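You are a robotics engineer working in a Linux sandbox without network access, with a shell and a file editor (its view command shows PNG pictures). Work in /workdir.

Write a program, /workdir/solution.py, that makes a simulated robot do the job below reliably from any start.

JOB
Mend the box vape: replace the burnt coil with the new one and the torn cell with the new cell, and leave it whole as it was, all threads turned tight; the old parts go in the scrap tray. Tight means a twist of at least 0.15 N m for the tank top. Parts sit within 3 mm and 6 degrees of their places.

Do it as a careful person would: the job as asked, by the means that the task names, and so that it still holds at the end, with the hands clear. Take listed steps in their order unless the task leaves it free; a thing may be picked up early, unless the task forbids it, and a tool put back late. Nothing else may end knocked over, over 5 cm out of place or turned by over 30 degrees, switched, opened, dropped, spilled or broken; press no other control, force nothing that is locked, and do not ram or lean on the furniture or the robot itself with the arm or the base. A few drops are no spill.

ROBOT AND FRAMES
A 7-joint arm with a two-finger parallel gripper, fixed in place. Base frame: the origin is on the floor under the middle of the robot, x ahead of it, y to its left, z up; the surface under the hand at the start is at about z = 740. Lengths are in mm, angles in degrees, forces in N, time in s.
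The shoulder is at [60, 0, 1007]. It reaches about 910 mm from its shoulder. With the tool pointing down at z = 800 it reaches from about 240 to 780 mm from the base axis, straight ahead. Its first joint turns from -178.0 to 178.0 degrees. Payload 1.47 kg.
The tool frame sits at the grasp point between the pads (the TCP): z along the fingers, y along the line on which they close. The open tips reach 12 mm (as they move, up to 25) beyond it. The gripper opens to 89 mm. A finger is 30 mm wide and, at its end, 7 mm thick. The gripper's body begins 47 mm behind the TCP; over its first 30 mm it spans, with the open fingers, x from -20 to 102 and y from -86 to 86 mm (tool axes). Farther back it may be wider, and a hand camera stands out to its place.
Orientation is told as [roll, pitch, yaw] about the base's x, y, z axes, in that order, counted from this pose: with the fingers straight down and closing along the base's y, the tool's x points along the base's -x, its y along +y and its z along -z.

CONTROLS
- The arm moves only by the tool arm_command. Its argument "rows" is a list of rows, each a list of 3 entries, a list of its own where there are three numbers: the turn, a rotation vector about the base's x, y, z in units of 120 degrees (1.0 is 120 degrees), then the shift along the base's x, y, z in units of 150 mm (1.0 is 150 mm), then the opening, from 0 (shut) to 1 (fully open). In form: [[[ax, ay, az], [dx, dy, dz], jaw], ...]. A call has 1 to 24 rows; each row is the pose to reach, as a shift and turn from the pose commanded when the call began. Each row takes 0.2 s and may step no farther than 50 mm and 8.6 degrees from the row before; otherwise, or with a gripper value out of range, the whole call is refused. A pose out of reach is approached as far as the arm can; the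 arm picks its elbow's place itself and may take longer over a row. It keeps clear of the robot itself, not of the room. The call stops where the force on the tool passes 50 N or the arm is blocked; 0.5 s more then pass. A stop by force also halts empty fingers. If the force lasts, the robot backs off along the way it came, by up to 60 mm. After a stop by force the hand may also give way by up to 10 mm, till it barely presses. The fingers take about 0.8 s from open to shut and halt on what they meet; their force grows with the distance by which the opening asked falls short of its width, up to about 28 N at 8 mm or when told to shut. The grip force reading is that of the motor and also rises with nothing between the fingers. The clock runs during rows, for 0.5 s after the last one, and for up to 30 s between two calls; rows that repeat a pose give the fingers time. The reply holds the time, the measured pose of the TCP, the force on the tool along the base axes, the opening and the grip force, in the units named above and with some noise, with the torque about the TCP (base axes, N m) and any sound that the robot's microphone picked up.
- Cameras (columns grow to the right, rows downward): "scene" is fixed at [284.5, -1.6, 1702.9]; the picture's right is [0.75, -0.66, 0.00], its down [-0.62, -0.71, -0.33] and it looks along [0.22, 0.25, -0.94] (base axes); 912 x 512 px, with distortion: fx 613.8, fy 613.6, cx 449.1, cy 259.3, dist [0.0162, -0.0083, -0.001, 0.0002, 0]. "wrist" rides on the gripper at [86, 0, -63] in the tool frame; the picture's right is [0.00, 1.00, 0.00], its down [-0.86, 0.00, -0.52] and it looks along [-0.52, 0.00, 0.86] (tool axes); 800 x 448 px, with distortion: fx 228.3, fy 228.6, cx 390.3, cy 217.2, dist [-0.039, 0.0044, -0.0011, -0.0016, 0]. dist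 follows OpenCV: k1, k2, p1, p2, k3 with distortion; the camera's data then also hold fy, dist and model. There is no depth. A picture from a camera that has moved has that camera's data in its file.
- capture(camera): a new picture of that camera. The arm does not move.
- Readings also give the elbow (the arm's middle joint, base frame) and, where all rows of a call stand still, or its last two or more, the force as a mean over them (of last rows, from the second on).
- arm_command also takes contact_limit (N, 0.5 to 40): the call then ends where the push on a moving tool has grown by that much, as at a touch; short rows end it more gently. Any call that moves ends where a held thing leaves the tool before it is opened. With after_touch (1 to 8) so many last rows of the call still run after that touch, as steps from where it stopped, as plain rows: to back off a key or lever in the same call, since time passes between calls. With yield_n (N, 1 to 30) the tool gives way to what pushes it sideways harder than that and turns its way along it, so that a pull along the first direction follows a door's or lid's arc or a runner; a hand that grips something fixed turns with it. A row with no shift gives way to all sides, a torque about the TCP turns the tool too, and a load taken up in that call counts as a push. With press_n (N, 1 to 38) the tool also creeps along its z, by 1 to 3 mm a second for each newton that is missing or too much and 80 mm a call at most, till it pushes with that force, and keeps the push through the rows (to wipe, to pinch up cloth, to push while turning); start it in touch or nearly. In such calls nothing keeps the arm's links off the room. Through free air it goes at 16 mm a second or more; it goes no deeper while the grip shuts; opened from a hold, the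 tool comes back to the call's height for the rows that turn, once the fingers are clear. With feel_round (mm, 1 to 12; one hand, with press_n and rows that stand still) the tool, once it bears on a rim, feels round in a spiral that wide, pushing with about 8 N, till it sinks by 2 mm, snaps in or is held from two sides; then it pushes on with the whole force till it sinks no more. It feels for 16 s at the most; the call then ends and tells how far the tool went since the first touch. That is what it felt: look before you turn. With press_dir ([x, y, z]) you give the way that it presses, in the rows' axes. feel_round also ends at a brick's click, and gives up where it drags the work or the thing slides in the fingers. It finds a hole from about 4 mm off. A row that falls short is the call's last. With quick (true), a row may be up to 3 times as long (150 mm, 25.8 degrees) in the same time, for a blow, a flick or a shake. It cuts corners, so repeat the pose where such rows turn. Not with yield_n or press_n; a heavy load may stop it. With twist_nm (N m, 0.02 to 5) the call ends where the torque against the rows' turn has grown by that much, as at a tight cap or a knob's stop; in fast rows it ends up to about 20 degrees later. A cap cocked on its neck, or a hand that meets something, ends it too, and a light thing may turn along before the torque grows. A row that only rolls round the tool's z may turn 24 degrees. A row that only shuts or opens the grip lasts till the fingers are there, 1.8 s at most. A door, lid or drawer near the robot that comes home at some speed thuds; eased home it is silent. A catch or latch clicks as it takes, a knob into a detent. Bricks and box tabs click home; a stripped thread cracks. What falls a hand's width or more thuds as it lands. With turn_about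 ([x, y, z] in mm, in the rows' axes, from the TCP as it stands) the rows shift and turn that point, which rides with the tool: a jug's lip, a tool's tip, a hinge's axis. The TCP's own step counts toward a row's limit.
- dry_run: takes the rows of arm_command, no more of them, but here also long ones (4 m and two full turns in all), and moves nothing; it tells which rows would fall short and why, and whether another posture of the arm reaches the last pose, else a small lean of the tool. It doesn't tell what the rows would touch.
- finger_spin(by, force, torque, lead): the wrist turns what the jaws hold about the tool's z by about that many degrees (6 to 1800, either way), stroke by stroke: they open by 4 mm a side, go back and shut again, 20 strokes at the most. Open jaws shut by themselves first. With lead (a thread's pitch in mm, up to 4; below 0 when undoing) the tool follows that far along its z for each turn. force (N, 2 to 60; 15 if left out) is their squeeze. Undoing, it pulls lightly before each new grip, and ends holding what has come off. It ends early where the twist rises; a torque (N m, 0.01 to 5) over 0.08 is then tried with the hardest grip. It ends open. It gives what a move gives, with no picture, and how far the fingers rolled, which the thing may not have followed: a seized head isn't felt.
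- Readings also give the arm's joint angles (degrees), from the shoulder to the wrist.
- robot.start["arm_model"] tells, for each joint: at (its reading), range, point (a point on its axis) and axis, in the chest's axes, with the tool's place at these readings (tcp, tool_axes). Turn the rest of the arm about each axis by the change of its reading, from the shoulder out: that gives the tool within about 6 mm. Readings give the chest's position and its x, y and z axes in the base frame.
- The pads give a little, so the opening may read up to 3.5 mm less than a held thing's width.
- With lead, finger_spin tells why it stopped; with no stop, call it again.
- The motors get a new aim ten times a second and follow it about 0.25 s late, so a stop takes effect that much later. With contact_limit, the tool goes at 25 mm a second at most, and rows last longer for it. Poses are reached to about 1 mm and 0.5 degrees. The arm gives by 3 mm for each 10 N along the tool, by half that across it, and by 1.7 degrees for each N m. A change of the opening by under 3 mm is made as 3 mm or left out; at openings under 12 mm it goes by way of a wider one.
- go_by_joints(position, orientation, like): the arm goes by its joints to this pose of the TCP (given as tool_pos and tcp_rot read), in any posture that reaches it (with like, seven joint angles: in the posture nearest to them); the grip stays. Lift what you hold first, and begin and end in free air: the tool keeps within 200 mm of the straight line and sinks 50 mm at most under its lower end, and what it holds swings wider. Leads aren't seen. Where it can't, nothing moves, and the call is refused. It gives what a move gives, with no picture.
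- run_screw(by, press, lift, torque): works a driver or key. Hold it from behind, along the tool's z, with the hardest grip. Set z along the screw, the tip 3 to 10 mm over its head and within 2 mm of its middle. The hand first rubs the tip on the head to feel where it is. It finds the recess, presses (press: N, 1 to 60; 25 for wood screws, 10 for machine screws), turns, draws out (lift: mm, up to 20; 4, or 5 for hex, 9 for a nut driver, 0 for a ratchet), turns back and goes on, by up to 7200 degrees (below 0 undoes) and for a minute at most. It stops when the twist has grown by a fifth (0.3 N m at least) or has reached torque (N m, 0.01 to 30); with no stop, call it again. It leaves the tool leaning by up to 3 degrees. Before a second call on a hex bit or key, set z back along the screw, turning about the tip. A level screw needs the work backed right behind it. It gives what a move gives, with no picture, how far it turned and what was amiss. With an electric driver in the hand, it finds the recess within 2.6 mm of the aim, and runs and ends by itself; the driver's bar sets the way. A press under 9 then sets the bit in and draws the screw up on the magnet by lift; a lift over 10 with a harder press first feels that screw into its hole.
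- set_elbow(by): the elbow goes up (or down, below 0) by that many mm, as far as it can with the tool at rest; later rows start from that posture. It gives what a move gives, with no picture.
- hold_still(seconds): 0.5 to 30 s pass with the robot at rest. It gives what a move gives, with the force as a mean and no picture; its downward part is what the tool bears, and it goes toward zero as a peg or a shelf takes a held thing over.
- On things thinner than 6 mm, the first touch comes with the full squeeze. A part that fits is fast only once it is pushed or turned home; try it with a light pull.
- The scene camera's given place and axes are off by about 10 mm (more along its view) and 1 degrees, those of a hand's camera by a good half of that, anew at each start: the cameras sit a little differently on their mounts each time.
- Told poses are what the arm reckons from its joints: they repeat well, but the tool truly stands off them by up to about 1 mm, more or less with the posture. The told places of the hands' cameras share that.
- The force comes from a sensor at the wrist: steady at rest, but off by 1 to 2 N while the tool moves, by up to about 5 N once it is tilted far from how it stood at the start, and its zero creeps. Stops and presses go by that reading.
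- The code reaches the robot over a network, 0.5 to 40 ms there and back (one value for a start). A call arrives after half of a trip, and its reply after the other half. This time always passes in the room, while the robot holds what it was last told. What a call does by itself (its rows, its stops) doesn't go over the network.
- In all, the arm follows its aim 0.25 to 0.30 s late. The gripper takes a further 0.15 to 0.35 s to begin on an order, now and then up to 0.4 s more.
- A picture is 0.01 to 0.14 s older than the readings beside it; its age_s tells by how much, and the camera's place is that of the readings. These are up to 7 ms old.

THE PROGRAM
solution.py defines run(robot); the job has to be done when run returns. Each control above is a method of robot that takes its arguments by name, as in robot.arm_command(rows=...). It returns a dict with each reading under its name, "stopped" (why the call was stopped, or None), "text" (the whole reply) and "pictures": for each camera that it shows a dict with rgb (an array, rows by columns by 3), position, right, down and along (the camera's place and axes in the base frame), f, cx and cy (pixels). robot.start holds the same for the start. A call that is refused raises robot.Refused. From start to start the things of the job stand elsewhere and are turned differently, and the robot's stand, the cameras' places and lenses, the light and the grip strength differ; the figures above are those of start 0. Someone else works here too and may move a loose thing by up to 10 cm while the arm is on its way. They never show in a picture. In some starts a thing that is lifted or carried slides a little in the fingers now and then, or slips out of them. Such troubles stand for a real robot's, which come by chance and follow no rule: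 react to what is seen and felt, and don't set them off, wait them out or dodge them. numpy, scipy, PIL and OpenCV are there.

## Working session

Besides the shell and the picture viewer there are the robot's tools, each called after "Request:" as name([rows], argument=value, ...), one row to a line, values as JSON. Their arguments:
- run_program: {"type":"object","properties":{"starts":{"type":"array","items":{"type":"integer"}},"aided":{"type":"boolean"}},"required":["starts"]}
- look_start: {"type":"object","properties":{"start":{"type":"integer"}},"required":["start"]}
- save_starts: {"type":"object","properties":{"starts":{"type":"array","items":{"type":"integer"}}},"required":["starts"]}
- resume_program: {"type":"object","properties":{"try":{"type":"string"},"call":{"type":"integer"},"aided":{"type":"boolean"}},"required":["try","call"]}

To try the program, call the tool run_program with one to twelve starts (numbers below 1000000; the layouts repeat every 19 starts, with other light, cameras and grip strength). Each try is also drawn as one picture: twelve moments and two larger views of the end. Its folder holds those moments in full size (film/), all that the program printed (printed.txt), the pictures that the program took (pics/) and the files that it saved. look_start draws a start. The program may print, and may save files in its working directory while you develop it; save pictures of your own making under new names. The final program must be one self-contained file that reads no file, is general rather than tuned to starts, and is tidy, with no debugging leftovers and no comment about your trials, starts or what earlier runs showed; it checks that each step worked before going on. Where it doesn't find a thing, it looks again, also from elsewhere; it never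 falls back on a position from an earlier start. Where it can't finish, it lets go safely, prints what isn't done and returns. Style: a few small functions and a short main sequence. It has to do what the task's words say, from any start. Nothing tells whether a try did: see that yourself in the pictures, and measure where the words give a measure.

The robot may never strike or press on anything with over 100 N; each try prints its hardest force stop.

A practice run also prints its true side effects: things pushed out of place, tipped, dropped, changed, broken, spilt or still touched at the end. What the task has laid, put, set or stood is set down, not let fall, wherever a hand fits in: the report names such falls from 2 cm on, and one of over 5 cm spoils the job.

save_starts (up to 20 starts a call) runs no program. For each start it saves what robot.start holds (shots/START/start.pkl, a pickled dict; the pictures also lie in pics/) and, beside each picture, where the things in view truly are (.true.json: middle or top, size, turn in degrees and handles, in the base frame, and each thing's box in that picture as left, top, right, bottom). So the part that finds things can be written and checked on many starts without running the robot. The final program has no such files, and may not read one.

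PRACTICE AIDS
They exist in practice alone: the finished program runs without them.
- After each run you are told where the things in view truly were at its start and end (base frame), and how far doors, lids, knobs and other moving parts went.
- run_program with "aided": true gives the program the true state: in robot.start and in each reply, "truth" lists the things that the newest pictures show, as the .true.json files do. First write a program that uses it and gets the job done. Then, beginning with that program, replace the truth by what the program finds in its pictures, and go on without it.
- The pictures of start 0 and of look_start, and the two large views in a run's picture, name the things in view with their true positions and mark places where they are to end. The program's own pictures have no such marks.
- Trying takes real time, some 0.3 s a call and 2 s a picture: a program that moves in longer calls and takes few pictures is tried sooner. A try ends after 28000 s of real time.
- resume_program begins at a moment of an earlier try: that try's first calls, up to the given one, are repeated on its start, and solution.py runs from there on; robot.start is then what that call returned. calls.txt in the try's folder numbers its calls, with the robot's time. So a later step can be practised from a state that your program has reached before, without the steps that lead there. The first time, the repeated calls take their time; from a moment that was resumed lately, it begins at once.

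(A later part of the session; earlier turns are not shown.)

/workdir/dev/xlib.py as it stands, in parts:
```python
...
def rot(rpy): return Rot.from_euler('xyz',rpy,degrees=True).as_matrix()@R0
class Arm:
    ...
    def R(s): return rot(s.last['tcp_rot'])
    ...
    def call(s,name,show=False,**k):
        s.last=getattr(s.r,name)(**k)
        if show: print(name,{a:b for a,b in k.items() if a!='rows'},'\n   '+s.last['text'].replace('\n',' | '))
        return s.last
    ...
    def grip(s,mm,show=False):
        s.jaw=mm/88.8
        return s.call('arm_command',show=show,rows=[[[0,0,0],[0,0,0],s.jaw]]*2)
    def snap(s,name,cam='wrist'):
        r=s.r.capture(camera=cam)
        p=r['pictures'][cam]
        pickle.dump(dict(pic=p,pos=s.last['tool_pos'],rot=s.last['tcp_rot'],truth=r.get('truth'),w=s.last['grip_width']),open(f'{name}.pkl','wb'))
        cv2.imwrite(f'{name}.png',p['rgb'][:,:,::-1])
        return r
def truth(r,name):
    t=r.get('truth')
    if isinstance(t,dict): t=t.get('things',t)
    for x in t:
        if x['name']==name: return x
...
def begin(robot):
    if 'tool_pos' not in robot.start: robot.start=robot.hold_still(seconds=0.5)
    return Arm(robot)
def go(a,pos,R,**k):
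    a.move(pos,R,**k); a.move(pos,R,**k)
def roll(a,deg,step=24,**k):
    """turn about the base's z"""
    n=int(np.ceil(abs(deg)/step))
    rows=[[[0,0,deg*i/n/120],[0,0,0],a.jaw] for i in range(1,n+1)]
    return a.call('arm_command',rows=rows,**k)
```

View /workdir/pics/t2.png

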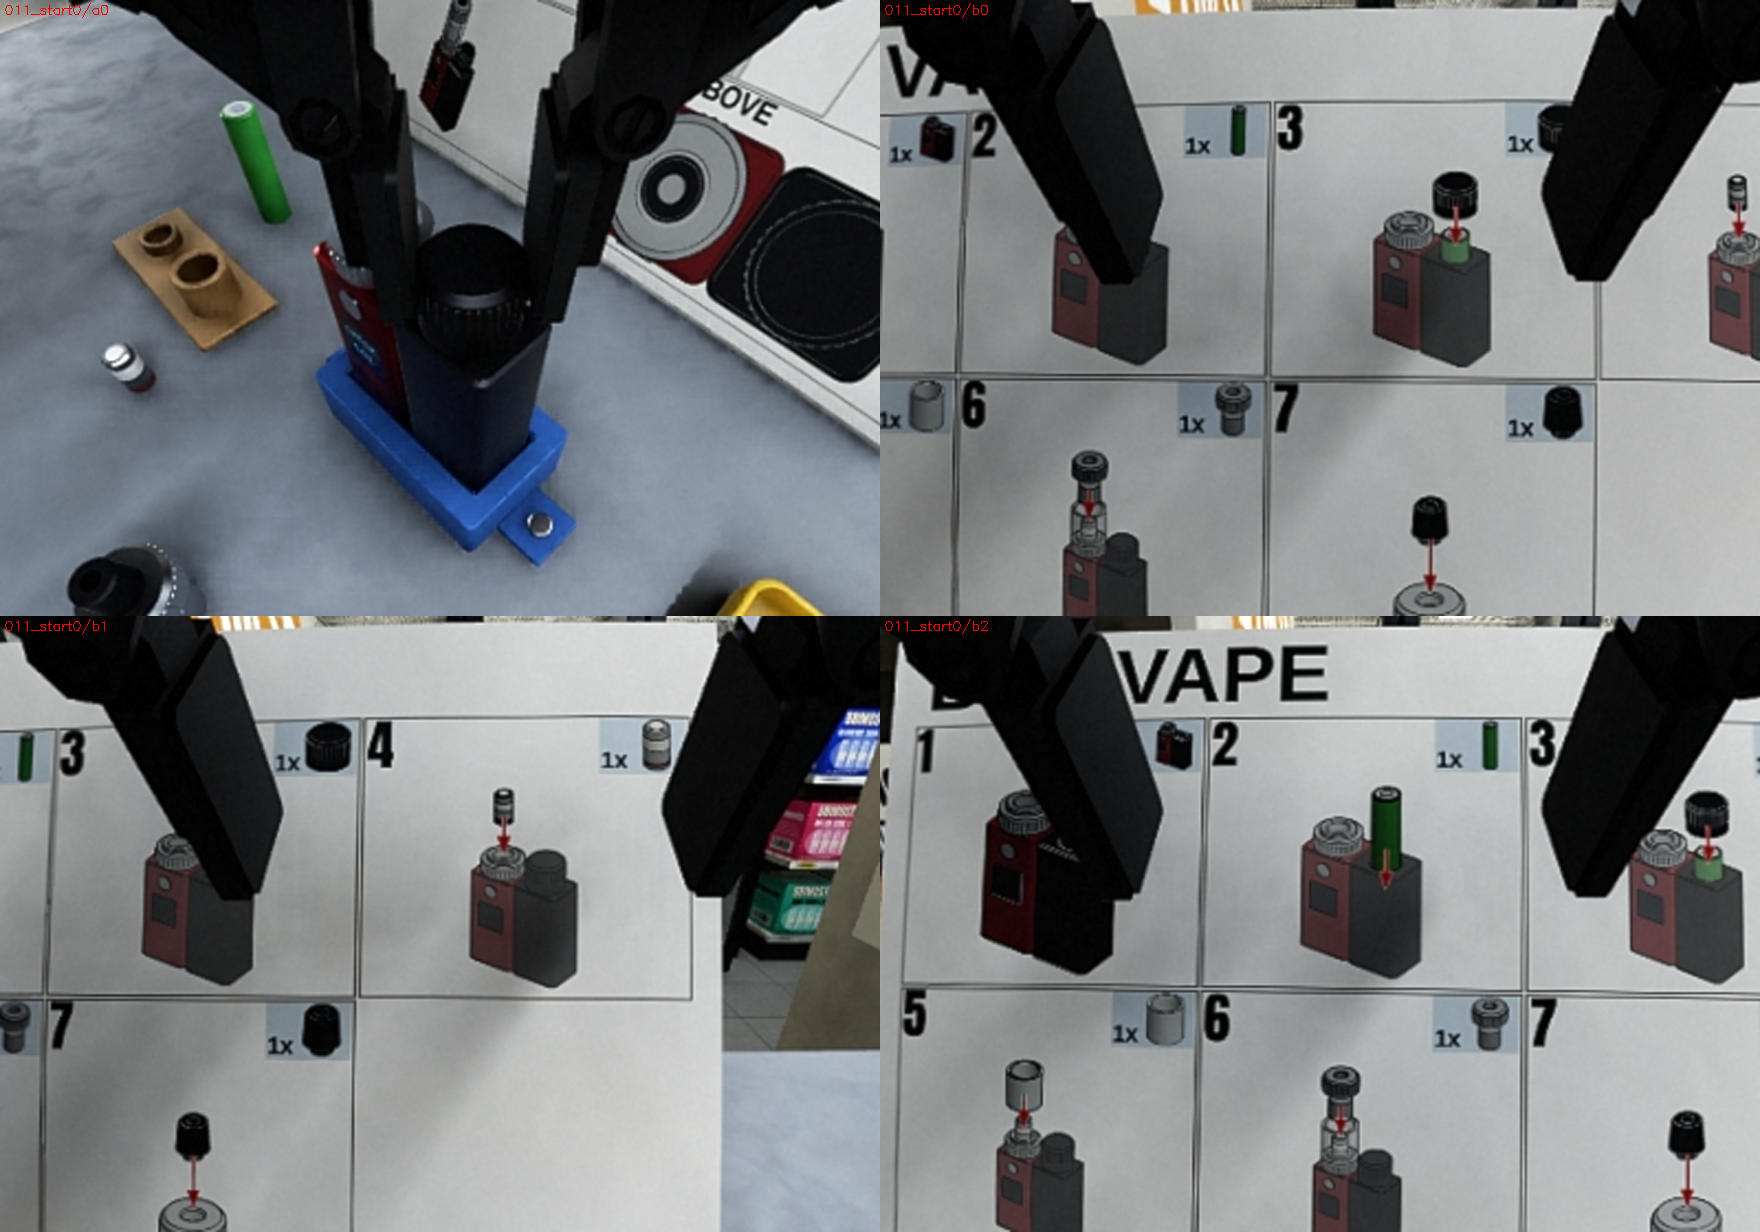

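```bash
cd /workdir/dev; cat >> xlib.py <<'E'
def st(a,tag,n='cell cap'):
    t=truth(a.last,n); v=truth(a.last,'box vape'); l=a.last
    print(tag,l['time'],l['tool_pos'],l['tcp_rot'],'F',l['ft_force'],'M',l['moment'],l['grip_width'],n,*([t['centre'],t['yaw'],t['tilt'],t['foot_top_z']] if t else []),'vape',*([v['centre'],v['yaw'],v['tilt'],v['foot_top_z']] if v else []),(l['stopped'] or '')[:40],[x for x in l['text'].split('\n') if 'sound' in x or 'hear' in x])
def rel(a,d,w=(0,0,0),n=1,hold=0,**k):
    rows=[[list(np.array(w)*i/n/120),list(np.array(d)*i/n/150),a.jaw] for i in range(1,n+1)]
    return a.call('arm_command',rows=rows+rows[-1:]*hold,**k)
E
cat > e9.py <<'E'
def run(robot):
    a=begin(robot); a.jaw=0
    a.grip(40)
    roll(a,45); go(a,[570,157,851],rot([0,0,90])); a.grip(0); st(a,'deep')
    rel(a,[0,0,4],n=4); st(a,'hang')
    for k in range(2):
        roll(a,24,2); st(a,'ccw'); roll(a,-48,2); st(a,'cw'); roll(a,24,2)
    rel(a,[0,0,-4],n=4); st(a,'down')
    for k in range(3):
        rel(a,[1,0,0]); st(a,'side')
    for k in range(12):
        rel(a,[0,0,1]); st(a,'up')
    a.snap('a0')
E
cat xlib.py e9.py > ../solution.py
```

```text
(no output)
```

Request:
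resume_program(try="runs/008_start0", call=106, aided=true)

```text
start 0: the program ran to its end; ended at 319 s after 29 calls; force stops 0; side effects: vp cell cap is still touched; picture: runs/012_start0/film.png
truly, at the start (base frame, mm): new coil middle [487.0, 297.0, 752.0], turned 45.0 degrees; tank glass middle [570.0, 193.0, 845.0], turned -90.0 degrees; new cell middle [602.0, 354.0, 772.0], turned 128.0 degrees; tank top middle [570.0, 193.0, 853.0], turned -90.0 degrees; drip tip middle [570.0, 193.0, 878.0], turned -90.0 degrees; cell cap middle [570.0, 157.0, 831.0], turned -90.0 degrees; scrap top [560.0, -15.0, 744.0], turned -90.0 degrees; box vape middle [570.0, 175.0, 790.0], turned -90.0 degrees; spares holder middle [540.0, 345.0, 753.0], turned -90.0 degrees
truly, at the end (base frame, mm): new coil middle [487.0, 297.0, 752.0], turned 45.0 degrees; tank glass middle [450.0, 121.0, 755.0], turned -87.0 degrees; new cell middle [602.0, 354.0, 772.0], turned 128.0 degrees; tank top middle [450.0, 189.0, 760.0], turned 115.0 degrees; drip tip middle [450.0, 189.0, 785.0], turned 115.0 degrees; cell cap middle [572.0, 158.0, 841.0], turned -88.0 degrees; burnt coil middle [545.0, -15.0, 756.0], turned -85.0 degrees; scrap top [560.0, -15.0, 744.0], turned -90.0 degrees; box vape middle [571.0, 175.0, 800.0], turned -90.0 degrees; scrap tray middle [560.0, -15.0, 750.0], turned -90.0 degrees; spares holder middle [540.0, 345.0, 753.0], turned -90.0 degrees; vape leaflet middle [805.0, 236.0, 873.0], turned -92.0 degrees; thumb nut middle [550.0, -190.0, 747.0], turned -90.0 degrees; thumb nut middle [610.0, -190.0, 747.0], turned -90.0 degrees; thumb nut middle [490.0, -190.0, 747.0], turned -90.0 degrees; thumb nut middle [670.0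, -190.0, 747.0], turned -90.0 degrees
pe [570.0, 175.0, 791.0] -89.0 1 [748.0, 834.0]  []
up 310.2 [571.3, 156.6, 852.3] [0.4, -0.1, 89.9] F [-2.9, -1.6, 2.3] M [0.1, 0.21, -0.03] 27.5 cell cap [571.0, 158.0, 831.0] -88.0 1 [820.0, 842.0] vape [570.0, 175.0, 791.0] -89.0 1 [748.0, 834.0]  []
up 311.0 [571.3, 156.7, 852.3] [0.4, -0.1, 89.9] F [-2.3, -1.1, 0.1] M [0.08, 0.18, -0.04] 27.5 cell cap [571.0, 158.0, 831.0] -88.0 1 [820.0, 842.0] vape [570.0, 175.0, 791.0] -89.0 1 [748.0, 834.0]  []
up 311.7 [571.4, 156.9, 852.4] [0.4, 0.0, 89.9] F [-2.3, -0.2, -2.8] M [0.03, 0.2, -0.05] 27.5 cell cap [571.0, 158.0, 831.0] -88.0 1 [821.0, 842.0] vape [570.0, 175.0, 791.0] -89.0 1 [748.0, 834.0]  []
up 312.5 [571.7, 157.2, 853.7] [0.5, 0.0, 89.9] F [-3.1, 0.0, -3.1] M [-0.02, 0.18, -0.04] 27.5 cell cap [571.0, 158.0, 833.0] -88.0 1 [822.0, 843.0] vape [571.0, 176.0, 792.0] -90.0 1 [749.0, 835.0]  []
up 313.2 [571.8, 157.3, 854.0] [0.5, 0.1, 90.0] F [-3.3, 0.1, -3.1] M [-0.06, 0.18, -0.03] 27.5 cell cap [571.0, 158.0, 833.0] -88.0 1 [822.0, 844.0] vape [571.0, 176.0, 793.0] -90.0 1 [750.0, 836.0]  []
up 314.0 [571.8, 157.2, 855.5] [0.5, 0.1, 90.0] F [-2.9, -0.3, -3.1] M [-0.01, 0.23, -0.03] 27.5 cell cap [572.0, 158.0, 834.0] -88.0 1 [824.0, 845.0] vape [571.0, 176.0, 794.0] -90.0 1 [751.0, 837.0]  []
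up 314.7 [572.3, 157.5, 856.8] [0.5, 0.1, 90.0] F [-2.9, -0.3, -3.1] M [0.01, 0.22, -0.03] 27.5 cell cap [572.0, 158.0, 836.0] -88.0 1 [825.0, 847.0] vape [571.0, 176.0, 795.0] -90.0 1 [752.0, 838.0]  []
up 315.5 [572.3, 157.6, 857.1] [0.5, 0.1, 90.0] F [-3.0, -0.3, -3.2] M [0.0, 0.23, -0.02] 27.5 cell cap [572.0, 158.0, 836.0] -88.0 1 [825.0, 847.0] vape [571.0, 176.0, 796.0] -90.0 1 [753.0, 839.0]  []
up 316.2 [572.2, 157.3, 858.5] [0.5, 0.1, 90.0] F [-2.9, -0.2, -2.9] M [-0.03, 0.28, -0.03] 27.5 cell cap [572.0, 158.0, 837.0] -88.0 1 [827.0, 848.0] vape [571.0, 176.0, 797.0] -90.0 1 [754.0, 840.0]  []
up 317.0 [572.0, 157.0, 859.7] [0.4, 0.0, 90.0] F [-3.0, 0.1, -3.1] M [0.04, 0.18, -0.02] 27.5 cell cap [572.0, 158.0, 839.0] -88.0 1 [828.0, 849.0] vape [571.0, 175.0, 798.0] -90.0 1 [755.0, 841.0]  []
up 317.8 [572.7, 157.2, 860.5] [0.5, 0.0, 90.0] F [-3.2, -0.2, -3.1] M [-0.01, 0.25, -0.01] 27.5 cell cap [572.0, 158.0, 839.0] -88.0 1 [828.0, 850.0] vape [571.0, 175.0, 799.0] -90.0 1 [756.0, 842.0]  []
up 318.5 [572.6, 157.0, 861.7] [0.5, 0.1, 90.0] F [-3.1, -0.1, -3.3] M [-0.01, 0.25, -0.02] 27.5 cell cap [572.0, 158.0, 841.0] -88.0 1 [830.0, 852.0] vape [571.0, 175.0, 800.0] -90.0 1 [757.0, 843.0]  []
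```

```bash
cd /workdir; R=runs/012_start0; cat $R/printed.txt | cut -c1-300 | head -9
```

```text
deep 282.0 [570.1, 157.3, 851.6] [-0.2, 0.0, 89.8] F [-0.4, 0.2, -0.1] M [-0.02, -0.07, 0.0] 27.5 cell cap [570.0, 157.0, 831.0] -90.0 0 [820.0, 841.0] vape [570.0, 175.0, 790.0] -90.0 0 [748.0, 833.0]  []
hang 283.3 [570.0, 157.0, 854.0] [-0.2, 0.1, 89.8] F [-0.2, -0.2, -2.2] M [0.01, -0.08, -0.02] 27.5 cell cap [570.0, 157.0, 833.0] -90.0 0 [823.0, 844.0] vape [570.0, 175.0, 793.0] -90.0 0 [751.0, 836.0]  []
ccw 286.3 [570.4, 157.4, 854.5] [0.0, 0.0, 114.0] F [-0.1, -0.2, -2.4] M [0.03, -0.06, -0.04] 27.5 cell cap [570.0, 157.0, 834.0] -67.0 0 [823.0, 845.0] vape [570.0, 175.0, 794.0] -89.0 0 [751.0, 836.0]  []
cw 291.6 [570.2, 157.3, 854.4] [0.0, -0.2, 65.9] F [-0.3, -0.2, -2.5] M [0.11, -0.13, 0.02] 27.5 cell cap [570.0, 157.0, 834.0] -111.0 1 [823.0, 844.0] vape [570.0, 175.0, 793.0] -91.0 1 [751.0, 836.0]  []
ccw 297.6 [570.6, 157.2, 854.6] [0.1, 0.2, 113.8] F [0.2, 0.2, -1.9] M [-0.04, -0.04, -0.03] 27.5 cell cap [570.0, 157.0, 834.0] -67.0 0 [823.0, 844.0] vape [570.0, 175.0, 793.0] -89.0 1 [750.0, 836.0]  []
cw 302.9 [570.1, 157.6, 854.6] [0.0, -0.2, 66.1] F [-0.1, 0.3, -2.5] M [-0.02, -0.11, 0.02] 27.5 cell cap [570.0, 158.0, 834.0] -110.0 1 [823.0, 844.0] vape [570.0, 175.0, 793.0] -91.0 1 [750.0, 836.0]  []
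down 307.2 [570.4, 156.6, 852.4] [0.0, -0.1, 89.9] F [-1.2, -1.1, 2.0] M [0.09, 0.0, -0.02] 27.5 cell cap [570.0, 158.0, 831.0] -88.0 1 [821.0, 842.0] vape [570.0, 175.0, 791.0] -89.0 1 [748.0, 834.0]  []
side 308.0 [570.5, 156.7, 852.4] [0.1, -0.1, 89.9] F [-2.3, -2.2, 3.3] M [0.08, 0.08, -0.02] 27.5 cell cap [570.0, 158.0, 831.0] -88.0 1 [821.0, 842.0] vape [570.0, 175.0, 791.0] -89.0 1 [748.0, 834.0]  []
side 308.7 [570.9, 156.7, 852.4] [0.3, -0.1, 89.9] F [-3.3, -1.8, 3.8] M [0.1, 0.17, -0.04] 27.5 cell cap [571.0, 158.0, 831.0] -88.0 1 [821.0, 842.0] vape [570.0, 175.0, 791.0] -89.0 1 [748.0, 834.0]  []
```

```bash
cd /workdir/dev; cat > e10.py <<'E'
def run(robot):
    a=begin(robot); a.jaw=0
    a.grip(40)
    roll(a,45); go(a,[570,157,849],rot([0,0,90])); a.grip(0); st(a,'deep')
    for k in range(12):
        rel(a,[0,0,0.3],[0,1,0],turn_about=[0,0,-30]); st(a,'tilt')
        t=truth(a.last,'cell cap'); v=truth(a.last,'box vape')
        if abs(a.last['moment'][1])>1.5: break
    a.snap('a0')
    for k in range(4):
        rel(a,[0,0,2]); st(a,'up')
    a.snap('a1')
E
cat xlib.py e10.py > ../solution.py
```

```text
(no output)
```

Request:
resume_program(try="runs/008_start0", call=106, aided=true)

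```text
start 0: the program ran to its end; ended at 294 s after 23 calls; force stops 0; side effects: vp cell cap is still touched; picture: runs/013_start0/film.png
truly, at the start (base frame, mm): new coil middle [487.0, 297.0, 752.0], turned 45.0 degrees; tank glass middle [570.0, 193.0, 845.0], turned -90.0 degrees; new cell middle [602.0, 354.0, 772.0], turned 128.0 degrees; tank top middle [570.0, 193.0, 853.0], turned -90.0 degrees; drip tip middle [570.0, 193.0, 878.0], turned -90.0 degrees; cell cap middle [570.0, 157.0, 831.0], turned -90.0 degrees; scrap top [560.0, -15.0, 744.0], turned -90.0 degrees; box vape middle [570.0, 175.0, 790.0], turned -90.0 degrees; spares holder middle [540.0, 345.0, 753.0], turned -90.0 degrees
truly, at the end (base frame, mm): new coil middle [487.0, 297.0, 752.0], turned 45.0 degrees; tank glass middle [450.0, 121.0, 755.0], turned -87.0 degrees; new cell middle [602.0, 354.0, 772.0], turned 128.0 degrees; tank top middle [450.0, 189.0, 760.0], turned 115.0 degrees; drip tip middle [450.0, 189.0, 785.0], turned 115.0 degrees; cell cap middle [573.0, 157.0, 838.0], turned -89.0 degrees; box vape middle [571.0, 175.0, 798.0], turned -90.0 degrees; scrap tray middle [560.0, -15.0, 750.0], turned -90.0 degrees; spares holder middle [540.0, 345.0, 753.0], turned -90.0 degrees; vape leaflet middle [805.0, 236.0, 873.0], turned -92.0 degrees; thumb nut middle [550.0, -190.0, 747.0], turned -90.0 degrees; thumb nut middle [610.0, -190.0, 747.0], turned -90.0 degrees; thumb nut middle [490.0, -190.0, 747.0], turned -90.0 degrees; thumb nut middle [670.0, -190.0, 747.0], turned -90.0 degrees; bearing bar middle [535.0, -260.0, 747.0], turned -90.0 degrees
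 -90.0 2 [748.0, 834.0]  []
tilt 285.8 [573.7, 156.8, 850.4] [4.1, -0.3, 89.7] F [4.4, -0.2, -1.4] M [-0.04, -0.51, -0.03] 28.1 cell cap [572.0, 157.0, 831.0] -89.0 2 [820.0, 842.0] vape [571.0, 175.0, 791.0] -90.0 2 [748.0, 834.0]  []
tilt 286.5 [574.3, 157.4, 851.0] [5.2, 0.2, 89.7] F [4.5, -0.1, -1.3] M [0.02, -0.57, 0.01] 28.1 cell cap [572.0, 157.0, 831.0] -89.0 2 [820.0, 843.0] vape [571.0, 175.0, 791.0] -90.0 2 [748.0, 834.0]  []
tilt 287.3 [574.8, 156.9, 850.8] [6.0, 0.0, 89.7] F [5.0, -0.3, -2.6] M [-0.02, -0.57, -0.03] 28.1 cell cap [573.0, 157.0, 831.0] -89.0 2 [820.0, 843.0] vape [571.0, 175.0, 791.0] -90.0 2 [748.0, 835.0]  []
tilt 288.0 [575.6, 157.0, 851.2] [7.1, 0.1, 90.1] F [5.0, -0.3, -2.3] M [0.01, -0.6, -0.04] 28.4 cell cap [573.0, 157.0, 832.0] -89.0 3 [820.0, 843.0] vape [571.0, 175.0, 791.0] -90.0 3 [748.0, 835.0]  []
tilt 288.8 [575.7, 156.7, 851.4] [7.8, -0.2, 90.1] F [4.9, 0.4, -2.9] M [0.0, -0.62, -0.01] 28.4 cell cap [573.0, 157.0, 832.0] -89.0 3 [821.0, 843.0] vape [571.0, 175.0, 791.0] -90.0 3 [748.0, 835.0]  []
tilt 289.5 [576.7, 157.2, 851.5] [8.9, -0.1, 90.1] F [4.6, 0.0, -3.0] M [-0.01, -0.61, -0.01] 28.4 cell cap [573.0, 157.0, 832.0] -89.0 3 [820.0, 843.0] vape [571.0, 175.0, 791.0] -90.0 3 [748.0, 835.0]  []
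tilt 290.3 [577.4, 157.0, 851.7] [10.1, 0.0, 90.1] F [4.5, 0.2, -3.3] M [-0.02, -0.6, 0.0] 28.9 cell cap [574.0, 157.0, 832.0] -89.0 3 [820.0, 843.0] vape [572.0, 175.0, 791.0] -90.0 3 [748.0, 835.0]  []
tilt 291.0 [577.3, 156.7, 852.1] [10.9, -0.2, 90.1] F [4.6, 0.3, -2.8] M [-0.01, -0.59, -0.01] 28.9 cell cap [573.0, 157.0, 832.0] -89.0 3 [821.0, 843.0] vape [571.0, 175.0, 792.0] -90.0 3 [748.0, 835.0]  []
up 291.9 [577.0, 157.0, 853.1] [11.0, -0.2, 90.1] F [4.1, 0.0, -4.1] M [-0.02, -0.54, -0.02] 28.9 cell cap [573.0, 157.0, 833.0] -89.0 3 [821.0, 844.0] vape [571.0, 175.0, 792.0] -90.0 2 [749.0, 836.0]  []
up 292.6 [576.5, 157.1, 855.3] [11.1, -0.2, 90.1] F [3.7, -0.1, -4.4] M [-0.01, -0.54, -0.03] 29.2 cell cap [572.0, 158.0, 835.0] -89.0 2 [824.0, 846.0] vape [571.0, 175.0, 794.0] -90.0 2 [751.0, 838.0]  []
up 293.4 [576.6, 156.8, 856.5] [11.2, -0.2, 90.1] F [3.5, 0.0, -4.4] M [0.03, -0.51, -0.03] 29.2 cell cap [573.0, 157.0, 836.0] -89.0 2 [825.0, 847.0] vape [571.0, 175.0, 796.0] -90.0 2 [752.0, 839.0]  []
up 294.1 [576.7, 156.8, 858.9] [11.2, -0.2, 90.1] F [3.5, 0.0, -4.3] M [0.03, -0.51, -0.02] 29.2 cell cap [573.0, 157.0, 838.0] -89.0 2 [827.0, 849.0] vape [571.0, 175.0, 798.0] -90.0 2 [755.0, 841.0]  []
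```

```bash
cd /workdir; R=runs/013_start0; cat $R/printed.txt | cut -c1-300 | head -9
```

```text
deep 282.0 [570.1, 156.7, 849.8] [-0.2, 0.0, 89.8] F [-0.1, 0.0, 0.0] M [-0.01, -0.05, 0.0] 27.5 cell cap [570.0, 157.0, 831.0] -90.0 0 [820.0, 841.0] vape [570.0, 175.0, 790.0] -90.0 0 [748.0, 833.0]  []
tilt 282.7 [571.0, 156.6, 849.6] [0.7, 0.1, 89.7] F [1.2, -0.9, 0.2] M [-0.02, -0.24, -0.03] 27.5 cell cap [570.0, 157.0, 831.0] -90.0 1 [820.0, 842.0] vape [570.0, 175.0, 791.0] -90.0 1 [748.0, 833.0]  []
tilt 283.5 [571.7, 156.7, 849.9] [1.4, -0.1, 89.9] F [3.0, -0.2, 0.2] M [-0.01, -0.42, -0.01] 27.5 cell cap [571.0, 157.0, 831.0] -89.0 1 [820.0, 842.0] vape [570.0, 175.0, 791.0] -90.0 1 [748.0, 834.0]  []
tilt 284.3 [572.5, 156.8, 850.0] [2.2, 0.0, 89.9] F [3.0, -0.8, 0.4] M [0.01, -0.4, -0.01] 27.5 cell cap [572.0, 157.0, 831.0] -89.0 2 [820.0, 842.0] vape [570.0, 175.0, 791.0] -90.0 1 [748.0, 834.0]  []
tilt 285.0 [573.0, 156.8, 850.2] [3.1, 0.1, 89.8] F [3.7, -0.5, 0.0] M [-0.01, -0.48, 0.0] 27.5 cell cap [572.0, 157.0, 831.0] -89.0 2 [820.0, 842.0] vape [571.0, 175.0, 791.0] -90.0 2 [748.0, 834.0]  []
tilt 285.8 [573.7, 156.8, 850.4] [4.1, -0.3, 89.7] F [4.4, -0.2, -1.4] M [-0.04, -0.51, -0.03] 28.1 cell cap [572.0, 157.0, 831.0] -89.0 2 [820.0, 842.0] vape [571.0, 175.0, 791.0] -90.0 2 [748.0, 834.0]  []
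tilt 286.5 [574.3, 157.4, 851.0] [5.2, 0.2, 89.7] F [4.5, -0.1, -1.3] M [0.02, -0.57, 0.01] 28.1 cell cap [572.0, 157.0, 831.0] -89.0 2 [820.0, 843.0] vape [571.0, 175.0, 791.0] -90.0 2 [748.0, 834.0]  []
tilt 287.3 [574.8, 156.9, 850.8] [6.0, 0.0, 89.7] F [5.0, -0.3, -2.6] M [-0.02, -0.57, -0.03] 28.1 cell cap [573.0, 157.0, 831.0] -89.0 2 [820.0, 843.0] vape [571.0, 175.0, 791.0] -90.0 2 [748.0, 835.0]  []
tilt 288.0 [575.6, 157.0, 851.2] [7.1, 0.1, 90.1] F [5.0, -0.3, -2.3] M [0.01, -0.6, -0.04] 28.4 cell cap [573.0, 157.0, 832.0] -89.0 3 [820.0, 843.0] vape [571.0, 175.0, 791.0] -90.0 3 [748.0, 835.0]  []
```

```bash
cd /workdir/dev; cat > e11.py <<'E'
def run(robot):
    a=begin(robot); a.jaw=0
    a.grip(40)
    roll(a,45); go(a,[570,157,849],rot([0,0,90])); a.grip(0); st(a,'deep')
    rel(a,[0,0,8],n=4); st(a,'lift')
    for k in range(10):
        rel(a,[1,0,0],[0,0.5,0]); st(a,'side')
        if abs(a.last['ft_force'][0])>10: break
    for k in range(14):
        rel(a,[0,0,1]); st(a,'up')
        if abs(a.last['ft_force'][0])<8: rel(a,[1,0,0],[0,0.5,0]); st(a,' side')
        t=truth(a.last,'cell cap'); v=truth(a.last,'box vape')
        if t['centre'][2]-v['centre'][2]>45: break
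    a.snap('a0')
E
cat xlib.py e11.py > ../solution.py
```

```text
(no output)
```

Request:
resume_program(try="runs/008_start0", call=106, aided=true)

```text
start 0: the program ran to its end; ended at 312 s after 45 calls; force stops 0; side effects: vp mod was pushed out of place; vp cell cap is still touched; picture: runs/014_start0/film.png
truly, at the start (base frame, mm): new coil middle [487.0, 297.0, 752.0], turned 45.0 degrees; tank glass middle [570.0, 193.0, 845.0], turned -90.0 degrees; new cell middle [602.0, 354.0, 772.0], turned 128.0 degrees; tank top middle [570.0, 193.0, 853.0], turned -90.0 degrees; drip tip middle [570.0, 193.0, 878.0], turned -90.0 degrees; cell cap middle [570.0, 157.0, 831.0], turned -90.0 degrees; scrap top [560.0, -15.0, 744.0], turned -90.0 degrees; box vape middle [570.0, 175.0, 790.0], turned -90.0 degrees; spares holder middle [540.0, 345.0, 753.0], turned -90.0 degrees
truly, at the end (base frame, mm): new coil middle [487.0, 297.0, 752.0], turned 45.0 degrees; tank glass middle [450.0, 121.0, 755.0], turned -87.0 degrees; new cell middle [602.0, 354.0, 772.0], turned 128.0 degrees; tank top middle [450.0, 189.0, 760.0], turned 115.0 degrees; drip tip middle [450.0, 189.0, 785.0], turned 115.0 degrees; cell cap middle [590.0, 157.0, 854.0], turned -89.0 degrees; box vape middle [581.0, 175.0, 814.0], turned -90.0 degrees; scrap tray middle [560.0, -15.0, 750.0], turned -90.0 degrees; vape leaflet middle [805.0, 236.0, 873.0], turned -92.0 degrees; spares holder middle [540.0, 345.0, 753.0], turned -90.0 degrees; thumb nut middle [610.0, -190.0, 747.0], turned -90.0 degrees; thumb nut middle [550.0, -190.0, 747.0], turned -90.0 degrees; thumb nut middle [670.0, -190.0, 747.0], turned -90.0 degrees; thumb nut middle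 [490.0, -190.0, 747.0], turned -90.0 degrees; bearing bar middle [535.0, -260.0, 747.0], turned -90.0 degrees
.0]  []
up 303.7 [587.4, 156.5, 866.8] [9.3, 0.0, 89.9] F [-2.6, 0.8, -2.5] M [-0.05, 0.15, 0.0] 27.5 cell cap [584.0, 157.0, 848.0] -89.0 10 [835.0, 861.0] vape [577.0, 174.0, 808.0] -90.0 10 [764.0, 853.0]  []
 side 304.4 [588.2, 156.4, 867.0] [9.8, 0.0, 89.9] F [-3.2, 0.2, -0.8] M [-0.06, 0.3, 0.01] 27.5 cell cap [585.0, 157.0, 848.0] -89.0 10 [835.0, 861.0] vape [578.0, 175.0, 809.0] -90.0 10 [764.0, 853.0]  []
up 305.2 [588.1, 156.6, 867.0] [9.8, 0.1, 89.9] F [-2.9, 0.0, -2.3] M [-0.14, 0.24, 0.02] 27.5 cell cap [585.0, 157.0, 848.0] -89.0 10 [836.0, 861.0] vape [578.0, 175.0, 809.0] -90.0 10 [764.0, 853.0]  []
 side 305.9 [588.9, 156.7, 867.2] [10.2, 0.1, 89.9] F [-3.1, 0.2, -1.5] M [-0.05, 0.17, 0.0] 27.5 cell cap [585.0, 157.0, 849.0] -89.0 11 [836.0, 862.0] vape [578.0, 175.0, 809.0] -90.0 11 [764.0, 854.0]  []
up 306.7 [589.3, 156.6, 868.2] [10.3, 0.1, 89.9] F [-3.1, 0.2, -2.2] M [-0.04, 0.22, 0.0] 27.5 cell cap [586.0, 157.0, 850.0] -89.0 11 [837.0, 862.0] vape [578.0, 175.0, 810.0] -90.0 11 [765.0, 855.0]  []
 side 307.4 [590.2, 156.5, 868.4] [10.8, 0.1, 89.9] F [-3.0, 0.0, -2.5] M [-0.02, 0.22, 0.0] 27.5 cell cap [586.0, 157.0, 850.0] -89.0 11 [837.0, 863.0] vape [579.0, 175.0, 810.0] -90.0 11 [766.0, 855.0]  []
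up 308.2 [590.5, 156.8, 869.8] [10.7, 0.1, 89.9] F [-2.4, -0.5, -2.1] M [-0.06, 0.2, 0.0] 27.5 cell cap [587.0, 157.0, 851.0] -89.0 11 [838.0, 864.0] vape [579.0, 175.0, 812.0] -90.0 11 [767.0, 856.0]  []
 side 308.9 [591.5, 157.0, 869.6] [11.4, -0.1, 89.9] F [-2.1, -0.5, -0.6] M [-0.05, 0.12, -0.01] 27.5 cell cap [588.0, 157.0, 851.0] -89.0 12 [838.0, 864.0] vape [579.0, 175.0, 812.0] -90.0 12 [767.0, 856.0]  []
up 309.7 [592.6, 156.1, 871.6] [11.1, -0.2, 89.9] F [-1.0, -0.1, -0.4] M [-0.05, 0.04, 0.02] 27.5 cell cap [589.0, 156.0, 853.0] -89.0 11 [840.0, 866.0] vape [581.0, 174.0, 814.0] -90.0 11 [769.0, 858.0]  []
 side 310.4 [591.9, 156.8, 870.2] [11.6, -0.1, 90.0] F [-1.0, -0.4, -2.2] M [0.05, -0.07, 0.0] 27.5 cell cap [588.0, 157.0, 852.0] -89.0 12 [839.0, 865.0] vape [580.0, 175.0, 812.0] -90.0 12 [768.0, 857.0]  []
up 311.2 [592.9, 157.2, 871.6] [11.4, 0.0, 89.9] F [-0.4, 0.3, -2.2] M [-0.07, -0.09, -0.01] 27.5 cell cap [589.0, 157.0, 853.0] -89.0 12 [840.0, 866.0] vape [581.0, 175.0, 814.0] -90.0 12 [769.0, 859.0]  []
 side 312.0 [593.7, 156.5, 872.1] [12.1, 0.1, 89.9] F [-0.2, -0.1, -2.2] M [-0.02, -0.06, -0.02] 27.5 cell cap [590.0, 157.0, 854.0] -89.0 12 [840.0, 867.0] vape [581.0, 175.0, 814.0] -90.0 12 [769.0, 859.0]  []
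```

```bash
cd /workdir; R=runs/014_start0; cat $R/printed.txt | cut -c1-300 | head -30
```

```text
deep 282.0 [570.1, 156.7, 849.8] [-0.2, 0.0, 89.8] F [-0.1, 0.0, 0.0] M [-0.01, -0.05, 0.0] 27.5 cell cap [570.0, 157.0, 831.0] -90.0 0 [820.0, 841.0] vape [570.0, 175.0, 790.0] -90.0 0 [748.0, 833.0]  []
lift 283.3 [569.5, 156.3, 857.0] [-0.2, 0.1, 89.8] F [0.0, -0.2, -2.3] M [0.01, -0.09, -0.02] 27.5 cell cap [569.0, 157.0, 838.0] -90.0 0 [828.0, 849.0] vape [569.0, 174.0, 798.0] -90.0 0 [756.0, 841.0]  []
side 284.1 [570.7, 157.1, 857.3] [0.5, 0.2, 89.8] F [0.0, -0.1, -2.0] M [0.0, -0.08, -0.02] 27.5 cell cap [570.0, 157.0, 838.0] -90.0 1 [828.0, 849.0] vape [570.0, 175.0, 798.0] -90.0 1 [755.0, 841.0]  []
side 284.9 [571.5, 156.3, 857.3] [0.9, -0.1, 89.8] F [0.0, -0.5, -1.8] M [0.03, 0.0, -0.01] 27.5 cell cap [571.0, 157.0, 838.0] -90.0 1 [828.0, 849.0] vape [570.0, 175.0, 798.0] -90.0 1 [756.0, 841.0]  []
side 285.6 [572.5, 157.0, 857.3] [1.5, 0.0, 89.8] F [0.1, 0.1, -1.8] M [-0.04, -0.08, -0.01] 27.5 cell cap [572.0, 157.0, 838.0] -90.0 2 [828.0, 849.0] vape [571.0, 175.0, 798.0] -90.0 2 [755.0, 841.0]  []
side 286.4 [573.8, 156.4, 857.3] [2.2, 0.1, 89.8] F [-0.1, -0.1, -1.9] M [-0.03, -0.12, 0.0] 27.5 cell cap [573.0, 157.0, 839.0] -90.0 2 [828.0, 850.0] vape [571.0, 174.0, 798.0] -90.0 2 [755.0, 842.0]  []
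side 287.1 [574.4, 156.8, 856.5] [2.6, -0.2, 89.8] F [0.0, 0.0, -2.4] M [-0.04, -0.02, 0.0] 27.5 cell cap [573.0, 157.0, 838.0] -90.0 3 [826.0, 849.0] vape [571.0, 175.0, 797.0] -90.0 3 [754.0, 841.0]  []
side 287.9 [575.7, 156.6, 857.6] [3.3, -0.1, 89.8] F [-0.5, -0.4, -2.0] M [0.03, -0.08, -0.01] 27.5 cell cap [574.0, 157.0, 839.0] -90.0 3 [828.0, 850.0] vape [572.0, 175.0, 799.0] -90.0 3 [755.0, 842.0]  []
side 288.6 [576.4, 156.6, 857.0] [3.6, 0.0, 89.8] F [-0.6, -0.3, -2.0] M [0.0, -0.08, 0.0] 27.5 cell cap [575.0, 157.0, 838.0] -90.0 4 [827.0, 850.0] vape [572.0, 175.0, 798.0] -90.0 4 [755.0, 842.0]  []
side 289.4 [577.6, 156.6, 857.5] [4.2, -0.2, 89.8] F [-1.7, -0.5, -1.6] M [-0.11, 0.11, 0.0] 27.5 cell cap [576.0, 157.0, 839.0] -90.0 4 [827.0, 850.0] vape [573.0, 175.0, 799.0] -90.0 4 [755.0, 842.0]  []
side 290.1 [578.4, 156.9, 857.4] [4.7, 0.0, 89.8] F [-2.2, 0.0, -1.4] M [-0.04, 0.11, 0.0] 27.5 cell cap [577.0, 157.0, 839.0] -90.0 5 [827.0, 850.0] vape [573.0, 175.0, 799.0] -90.0 5 [755.0, 842.0]  []
side 290.9 [579.6, 156.9, 857.8] [5.4, 0.0, 89.8] F [-3.6, -0.2, 0.3] M [-0.06, 0.24, -0.01] 27.5 cell cap [577.0, 157.0, 839.0] -90.0 6 [827.0, 851.0] vape [574.0, 175.0, 799.0] -90.0 6 [755.0, 843.0]  []
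up 291.6 [579.2, 156.9, 857.9] [5.2, 0.0, 89.8] F [-1.3, 0.1, -2.4] M [-0.01, 0.1, -0.01] 27.5 cell cap [577.0, 157.0, 839.0] -90.0 5 [827.0, 851.0] vape [573.0, 175.0, 799.0] -90.0 5 [755.0, 843.0]  []
 side 292.4 [580.3, 156.8, 857.9] [6.0, 0.1, 89.9] F [-2.6, 0.0, -1.5] M [-0.02, 0.15, -0.01] 27.5 cell cap [578.0, 157.0, 839.0] -89.0 6 [827.0, 851.0] vape [574.0, 175.0, 799.0] -90.0 6 [755.0, 843.0]  []
up 293.1 [580.1, 156.6, 859.6] [5.7, 0.1, 89.8] F [-1.5, -0.4, -1.7] M [0.02, 0.05, -0.02] 27.5 cell cap [578.0, 157.0, 841.0] -89.0 6 [829.0, 853.0] vape [574.0, 175.0, 801.0] -90.0 6 [757.0, 845.0]  []
 side 293.9 [581.1, 156.5, 859.5] [6.4, -0.1, 89.8] F [-2.1, -0.6, -1.6] M [-0.09, 0.1, -0.01] 27.5 cell cap [579.0, 157.0, 841.0] -90.0 7 [829.0, 853.0] vape [574.0, 175.0, 801.0] -90.0 7 [757.0, 845.0]  []
up 294.6 [581.1, 156.6, 859.5] [6.4, 0.0, 89.8] F [-1.9, -1.0, -2.4] M [-0.03, 0.08, -0.02] 27.5 cell cap [579.0, 157.0, 841.0] -90.0 7 [829.0, 853.0] vape [574.0, 175.0, 801.0] -90.0 7 [757.0, 845.0]  []
 side 295.4 [581.8, 156.9, 860.0] [6.7, 0.1, 89.9] F [-2.6, -0.2, -2.2] M [-0.04, 0.11, -0.02] 27.5 cell cap [579.0, 157.0, 841.0] -89.0 7 [829.0, 853.0] vape [574.0, 175.0, 801.0] -90.0 7 [757.0, 845.0]  []
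up 296.1 [582.0, 156.7, 860.6] [6.9, 0.1, 89.9] F [-3.3, -0.5, -2.7] M [0.0, 0.15, -0.01] 27.5 cell cap [580.0, 157.0, 842.0] -89.0 7 [830.0, 854.0] vape [575.0, 175.0, 802.0] -90.0 7 [758.0, 846.0]  []
 side 296.9 [583.0, 157.0, 861.4] [7.3, 0.1, 89.9] F [-3.1, -0.1, -2.5] M [-0.04, 0.15, 0.0] 27.5 cell cap [580.0, 157.0, 843.0] -89.0 8 [831.0, 855.0] vape [575.0, 175.0, 803.0] -90.0 8 [759.0, 847.0]  []
up 297.6 [582.9, 156.6, 862.4] [7.2, 0.0, 89.9] F [-2.6, 0.2, -2.4] M [-0.01, 0.18, 0.0] 27.5 cell cap [580.0, 157.0, 844.0] -89.0 7 [832.0, 856.0] vape [575.0, 175.0, 804.0] -90.0 8 [760.0, 848.0]  []
 side 298.4 [584.3, 156.5, 862.9] [7.9, 0.1, 89.9] F [-3.6, -0.5, -0.6] M [0.03, 0.23, 0.0] 27.5 cell cap [581.0, 157.0, 844.0] -89.0 8 [832.0, 857.0] vape [576.0, 175.0, 804.0] -90.0 8 [760.0, 849.0]  []
up 299.2 [584.2, 156.7, 863.0] [7.9, 0.2, 89.9] F [-3.0, -0.5, -2.5] M [-0.04, 0.19, 0.02] 27.5 cell cap [581.0, 157.0, 844.0] -89.0 8 [832.0, 857.0] vape [576.0, 175.0, 804.0] -90.0 8 [760.0, 849.0]  []
 side 299.9 [585.2, 156.5, 863.3] [8.4, 0.0, 89.9] F [-3.2, -0.4, -1.4] M [0.01, 0.33, -0.01] 27.5 cell cap [582.0, 157.0, 844.0] -89.0 9 [832.0, 857.0] vape [576.0, 175.0, 805.0] -90.0 9 [760.0, 849.0]  []
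up 300.7 [585.2, 156.7, 864.0] [8.4, -0.1, 89.9] F [-2.5, -0.2, -2.5] M [-0.1, 0.21, 0.0] 27.5 cell cap [582.0, 157.0, 845.0] -89.0 9 [833.0, 858.0] vape [576.0, 175.0, 806.0] -90.0 9 [761.0, 850.0]  []
 side 301.4 [586.1, 156.9, 864.3] [8.8, 0.0, 89.9] F [-2.9, 0.0, -2.2] M [-0.05, 0.21, -0.01] 27.5 cell cap [583.0, 157.0, 846.0] -89.0 9 [833.0, 858.0] vape [576.0, 175.0, 806.0] -90.0 9 [762.0, 851.0]  []
up 302.2 [586.1, 156.7, 864.6] [8.8, -0.1, 89.9] F [-2.6, 0.2, -2.4] M [0.02, 0.21, -0.01] 27.5 cell cap [583.0, 157.0, 846.0] -89.0 9 [834.0, 859.0] vape [577.0, 175.0, 806.0] -90.0 9 [762.0, 851.0]  []
 side 302.9 [587.2, 156.8, 865.7] [9.4, 0.0, 89.9] F [-3.0, 0.2, -1.7] M [-0.07, 0.18, 0.01] 27.5 cell cap [584.0, 157.0, 847.0] -89.0 10 [834.0, 860.0] vape [577.0, 175.0, 807.0] -90.0 10 [763.0, 852.0]  []
up 303.7 [587.4, 156.5, 866.8] [9.3, 0.0, 89.9] F [-2.6, 0.8, -2.5] M [-0.05, 0.15, 0.0] 27.5 cell cap [584.0, 157.0, 848.0] -89.0 10 [835.0, 861.0] vape [577.0, 174.0, 808.0] -90.0 10 [764.0, 853.0]  []
 side 304.4 [588.2, 156.4, 867.0] [9.8, 0.0, 89.9] F [-3.2, 0.2, -0.8] M [-0.06, 0.3, 0.01] 27.5 cell cap [585.0, 157.0, 848.0] -89.0 10 [835.0, 861.0] vape [578.0, 175.0, 809.0] -90.0 10 [764.0, 853.0]  []
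```

```bash
cd /workdir/dev; cat > e12.py <<'E'
def run(robot):
    a=begin(robot); a.jaw=0
    a.grip(40)
    roll(a,45); go(a,[570,157,849],rot([0,0,90])); a.grip(0); st(a,'deep')
    m0=a.last['moment'][1]
    rel(a,[0,0,1.5],n=2); st(a,'lift')
    for k in range(30):
        fx=-a.last['ft_force'][0]; my=-(a.last['moment'][1]-m0)+0.015*fx
        if fx>8 and my>0.1: break
        dx=np.clip((10-fx)*0.15,-1,1); dw=np.clip((0.3-my)*1.5,-0.7,0.7)
        rel(a,[dx,0,0],[0,dw,0],turn_about=[0,0,-90]); st(a,'side')
    for k in range(16):
        ax=-a.R[:,2]
        rel(a,ax*1.0); st(a,'up')
        t=truth(a.last,'cell cap'); v=truth(a.last,'box vape')
        if t['centre'][2]-v['centre'][2]>48: break
    a.snap('a0')
E
cat xlib.py e12.py > ../solution.py
```

```text
(no output)
```

Request:
resume_program(try="runs/008_start0", call=106, aided=true)

```text
start 0: the program ran to its end; ended at 296 s after 24 calls; force stops 0; side effects: vp cell cap is still touched; picture: runs/015_start0/film.png
truly, at the start (base frame, mm): new coil middle [487.0, 297.0, 752.0], turned 45.0 degrees; tank glass middle [570.0, 193.0, 845.0], turned -90.0 degrees; new cell middle [602.0, 354.0, 772.0], turned 128.0 degrees; tank top middle [570.0, 193.0, 853.0], turned -90.0 degrees; drip tip middle [570.0, 193.0, 878.0], turned -90.0 degrees; cell cap middle [570.0, 157.0, 831.0], turned -90.0 degrees; scrap top [560.0, -15.0, 744.0], turned -90.0 degrees; box vape middle [570.0, 175.0, 790.0], turned -90.0 degrees; spares holder middle [540.0, 345.0, 753.0], turned -90.0 degrees
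truly, at the end (base frame, mm): new coil middle [487.0, 297.0, 752.0], turned 45.0 degrees; tank glass middle [450.0, 121.0, 755.0], turned -87.0 degrees; new cell middle [602.0, 354.0, 772.0], turned 128.0 degrees; tank top middle [450.0, 189.0, 760.0], turned 115.0 degrees; drip tip middle [450.0, 189.0, 785.0], turned 115.0 degrees; cell cap middle [578.0, 158.0, 840.0], turned -90.0 degrees; burnt coil middle [545.0, -15.0, 756.0], turned -85.0 degrees; torn cell middle [574.0, 157.0, 805.0], turned -98.0 degrees; scrap top [560.0, -15.0, 744.0], turned -90.0 degrees; box vape middle [572.0, 175.0, 791.0], turned -90.0 degrees; scrap tray middle [560.0, -15.0, 750.0], turned -90.0 degrees; spares holder middle [540.0, 345.0, 753.0], turned -90.0 degrees; vape leaflet middle [805.0, 236.0, 873.0], turned -92.0 degrees; thumb nut middle [550.0, -190.0, 747.0], turned -90.0 degrees; thumb nut middle [610.0, -190.0, 747.0], turned -90.0 degrees; thumb nut middle [490.0, -190.0, 747.0], turned -90.0 degrees
5.0, 791.0] -90.0 4 [748.0, 835.0]  []
side 287.5 [576.7, 156.8, 850.3] [4.0, 0.1, 89.7] F [-9.7, -1.9, 1.4] M [-0.04, 0.1, 0.0] 27.5 cell cap [575.0, 157.0, 832.0] -90.0 4 [820.0, 843.0] vape [572.0, 175.0, 791.0] -90.0 4 [748.0, 835.0]  []
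side 288.2 [577.0, 156.8, 850.3] [4.5, 0.1, 89.7] F [-10.7, -2.1, 1.2] M [-0.02, -0.04, 0.01] 27.5 cell cap [575.0, 157.0, 832.0] -90.0 4 [820.0, 843.0] vape [572.0, 175.0, 791.0] -90.0 4 [748.0, 835.0]  []
up 289.0 [577.0, 156.9, 850.3] [4.5, 0.1, 89.7] F [-10.3, -1.9, -0.1] M [-0.01, -0.05, 0.0] 27.5 cell cap [575.0, 157.0, 832.0] -90.0 4 [820.0, 843.0] vape [572.0, 175.0, 791.0] -90.0 4 [748.0, 835.0]  []
up 289.7 [577.0, 156.9, 850.3] [4.5, 0.2, 89.7] F [-10.4, -1.9, -0.5] M [-0.03, -0.04, 0.0] 27.5 cell cap [575.0, 157.0, 832.0] -90.0 4 [820.0, 843.0] vape [572.0, 175.0, 791.0] -90.0 4 [748.0, 835.0]  []
up 290.5 [577.0, 157.0, 850.3] [4.5, 0.2, 89.7] F [-9.2, -1.4, -1.9] M [-0.07, -0.04, 0.0] 27.5 cell cap [575.0, 157.0, 832.0] -90.0 4 [820.0, 843.0] vape [572.0, 175.0, 791.0] -90.0 4 [748.0, 835.0]  []
up 291.2 [577.1, 157.0, 850.4] [4.5, 0.2, 89.8] F [-9.6, -1.1, -3.4] M [0.0, -0.05, -0.03] 27.5 cell cap [575.0, 157.0, 832.0] -90.0 4 [820.0, 843.0] vape [572.0, 175.0, 792.0] -90.0 4 [748.0, 835.0]  []
up 292.0 [577.1, 157.1, 850.4] [4.5, 0.2, 89.8] F [-9.3, -0.3, -5.1] M [-0.06, -0.13, -0.03] 27.5 cell cap [575.0, 157.0, 832.0] -90.0 4 [820.0, 843.0] vape [572.0, 175.0, 792.0] -90.0 4 [748.0, 835.0]  []
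up 292.7 [579.3, 157.4, 855.6] [4.6, 0.1, 89.7] F [-7.4, -1.0, 0.1] M [0.05, 0.11, -0.02] 27.5 cell cap [577.0, 157.0, 837.0] -90.0 4 [825.0, 848.0] vape [572.0, 175.0, 791.0] -90.0 4 [748.0, 835.0]  ['heard: pop']
up 293.5 [579.3, 157.8, 855.8] [4.6, 0.1, 89.8] F [-6.4, -0.4, -1.3] M [0.04, 0.11, -0.03] 27.5 cell cap [577.0, 158.0, 837.0] -90.0 4 [825.0, 849.0] vape [572.0, 175.0, 791.0] -90.0 4 [748.0, 835.0]  []
up 294.2 [579.4, 157.5, 856.6] [4.6, 0.1, 89.7] F [-7.1, -0.8, -1.3] M [0.05, 0.1, -0.03] 27.5 cell cap [578.0, 158.0, 838.0] -90.0 5 [826.0, 850.0] vape [572.0, 175.0, 791.0] -90.0 4 [748.0, 835.0]  []
up 295.0 [579.3, 157.6, 857.8] [4.5, 0.0, 89.8] F [-6.1, 0.4, -1.1] M [-0.01, 0.11, -0.02] 27.5 cell cap [578.0, 158.0, 839.0] -90.0 4 [828.0, 851.0] vape [572.0, 175.0, 791.0] -90.0 4 [748.0, 835.0]  []
up 295.7 [579.8, 157.7, 859.1] [4.6, 0.0, 89.8] F [-6.0, 0.3, -1.4] M [0.0, 0.1, -0.02] 27.5 cell cap [578.0, 158.0, 840.0] -90.0 4 [829.0, 852.0] vape [572.0, 175.0, 791.0] -90.0 4 [748.0, 835.0]  []
```

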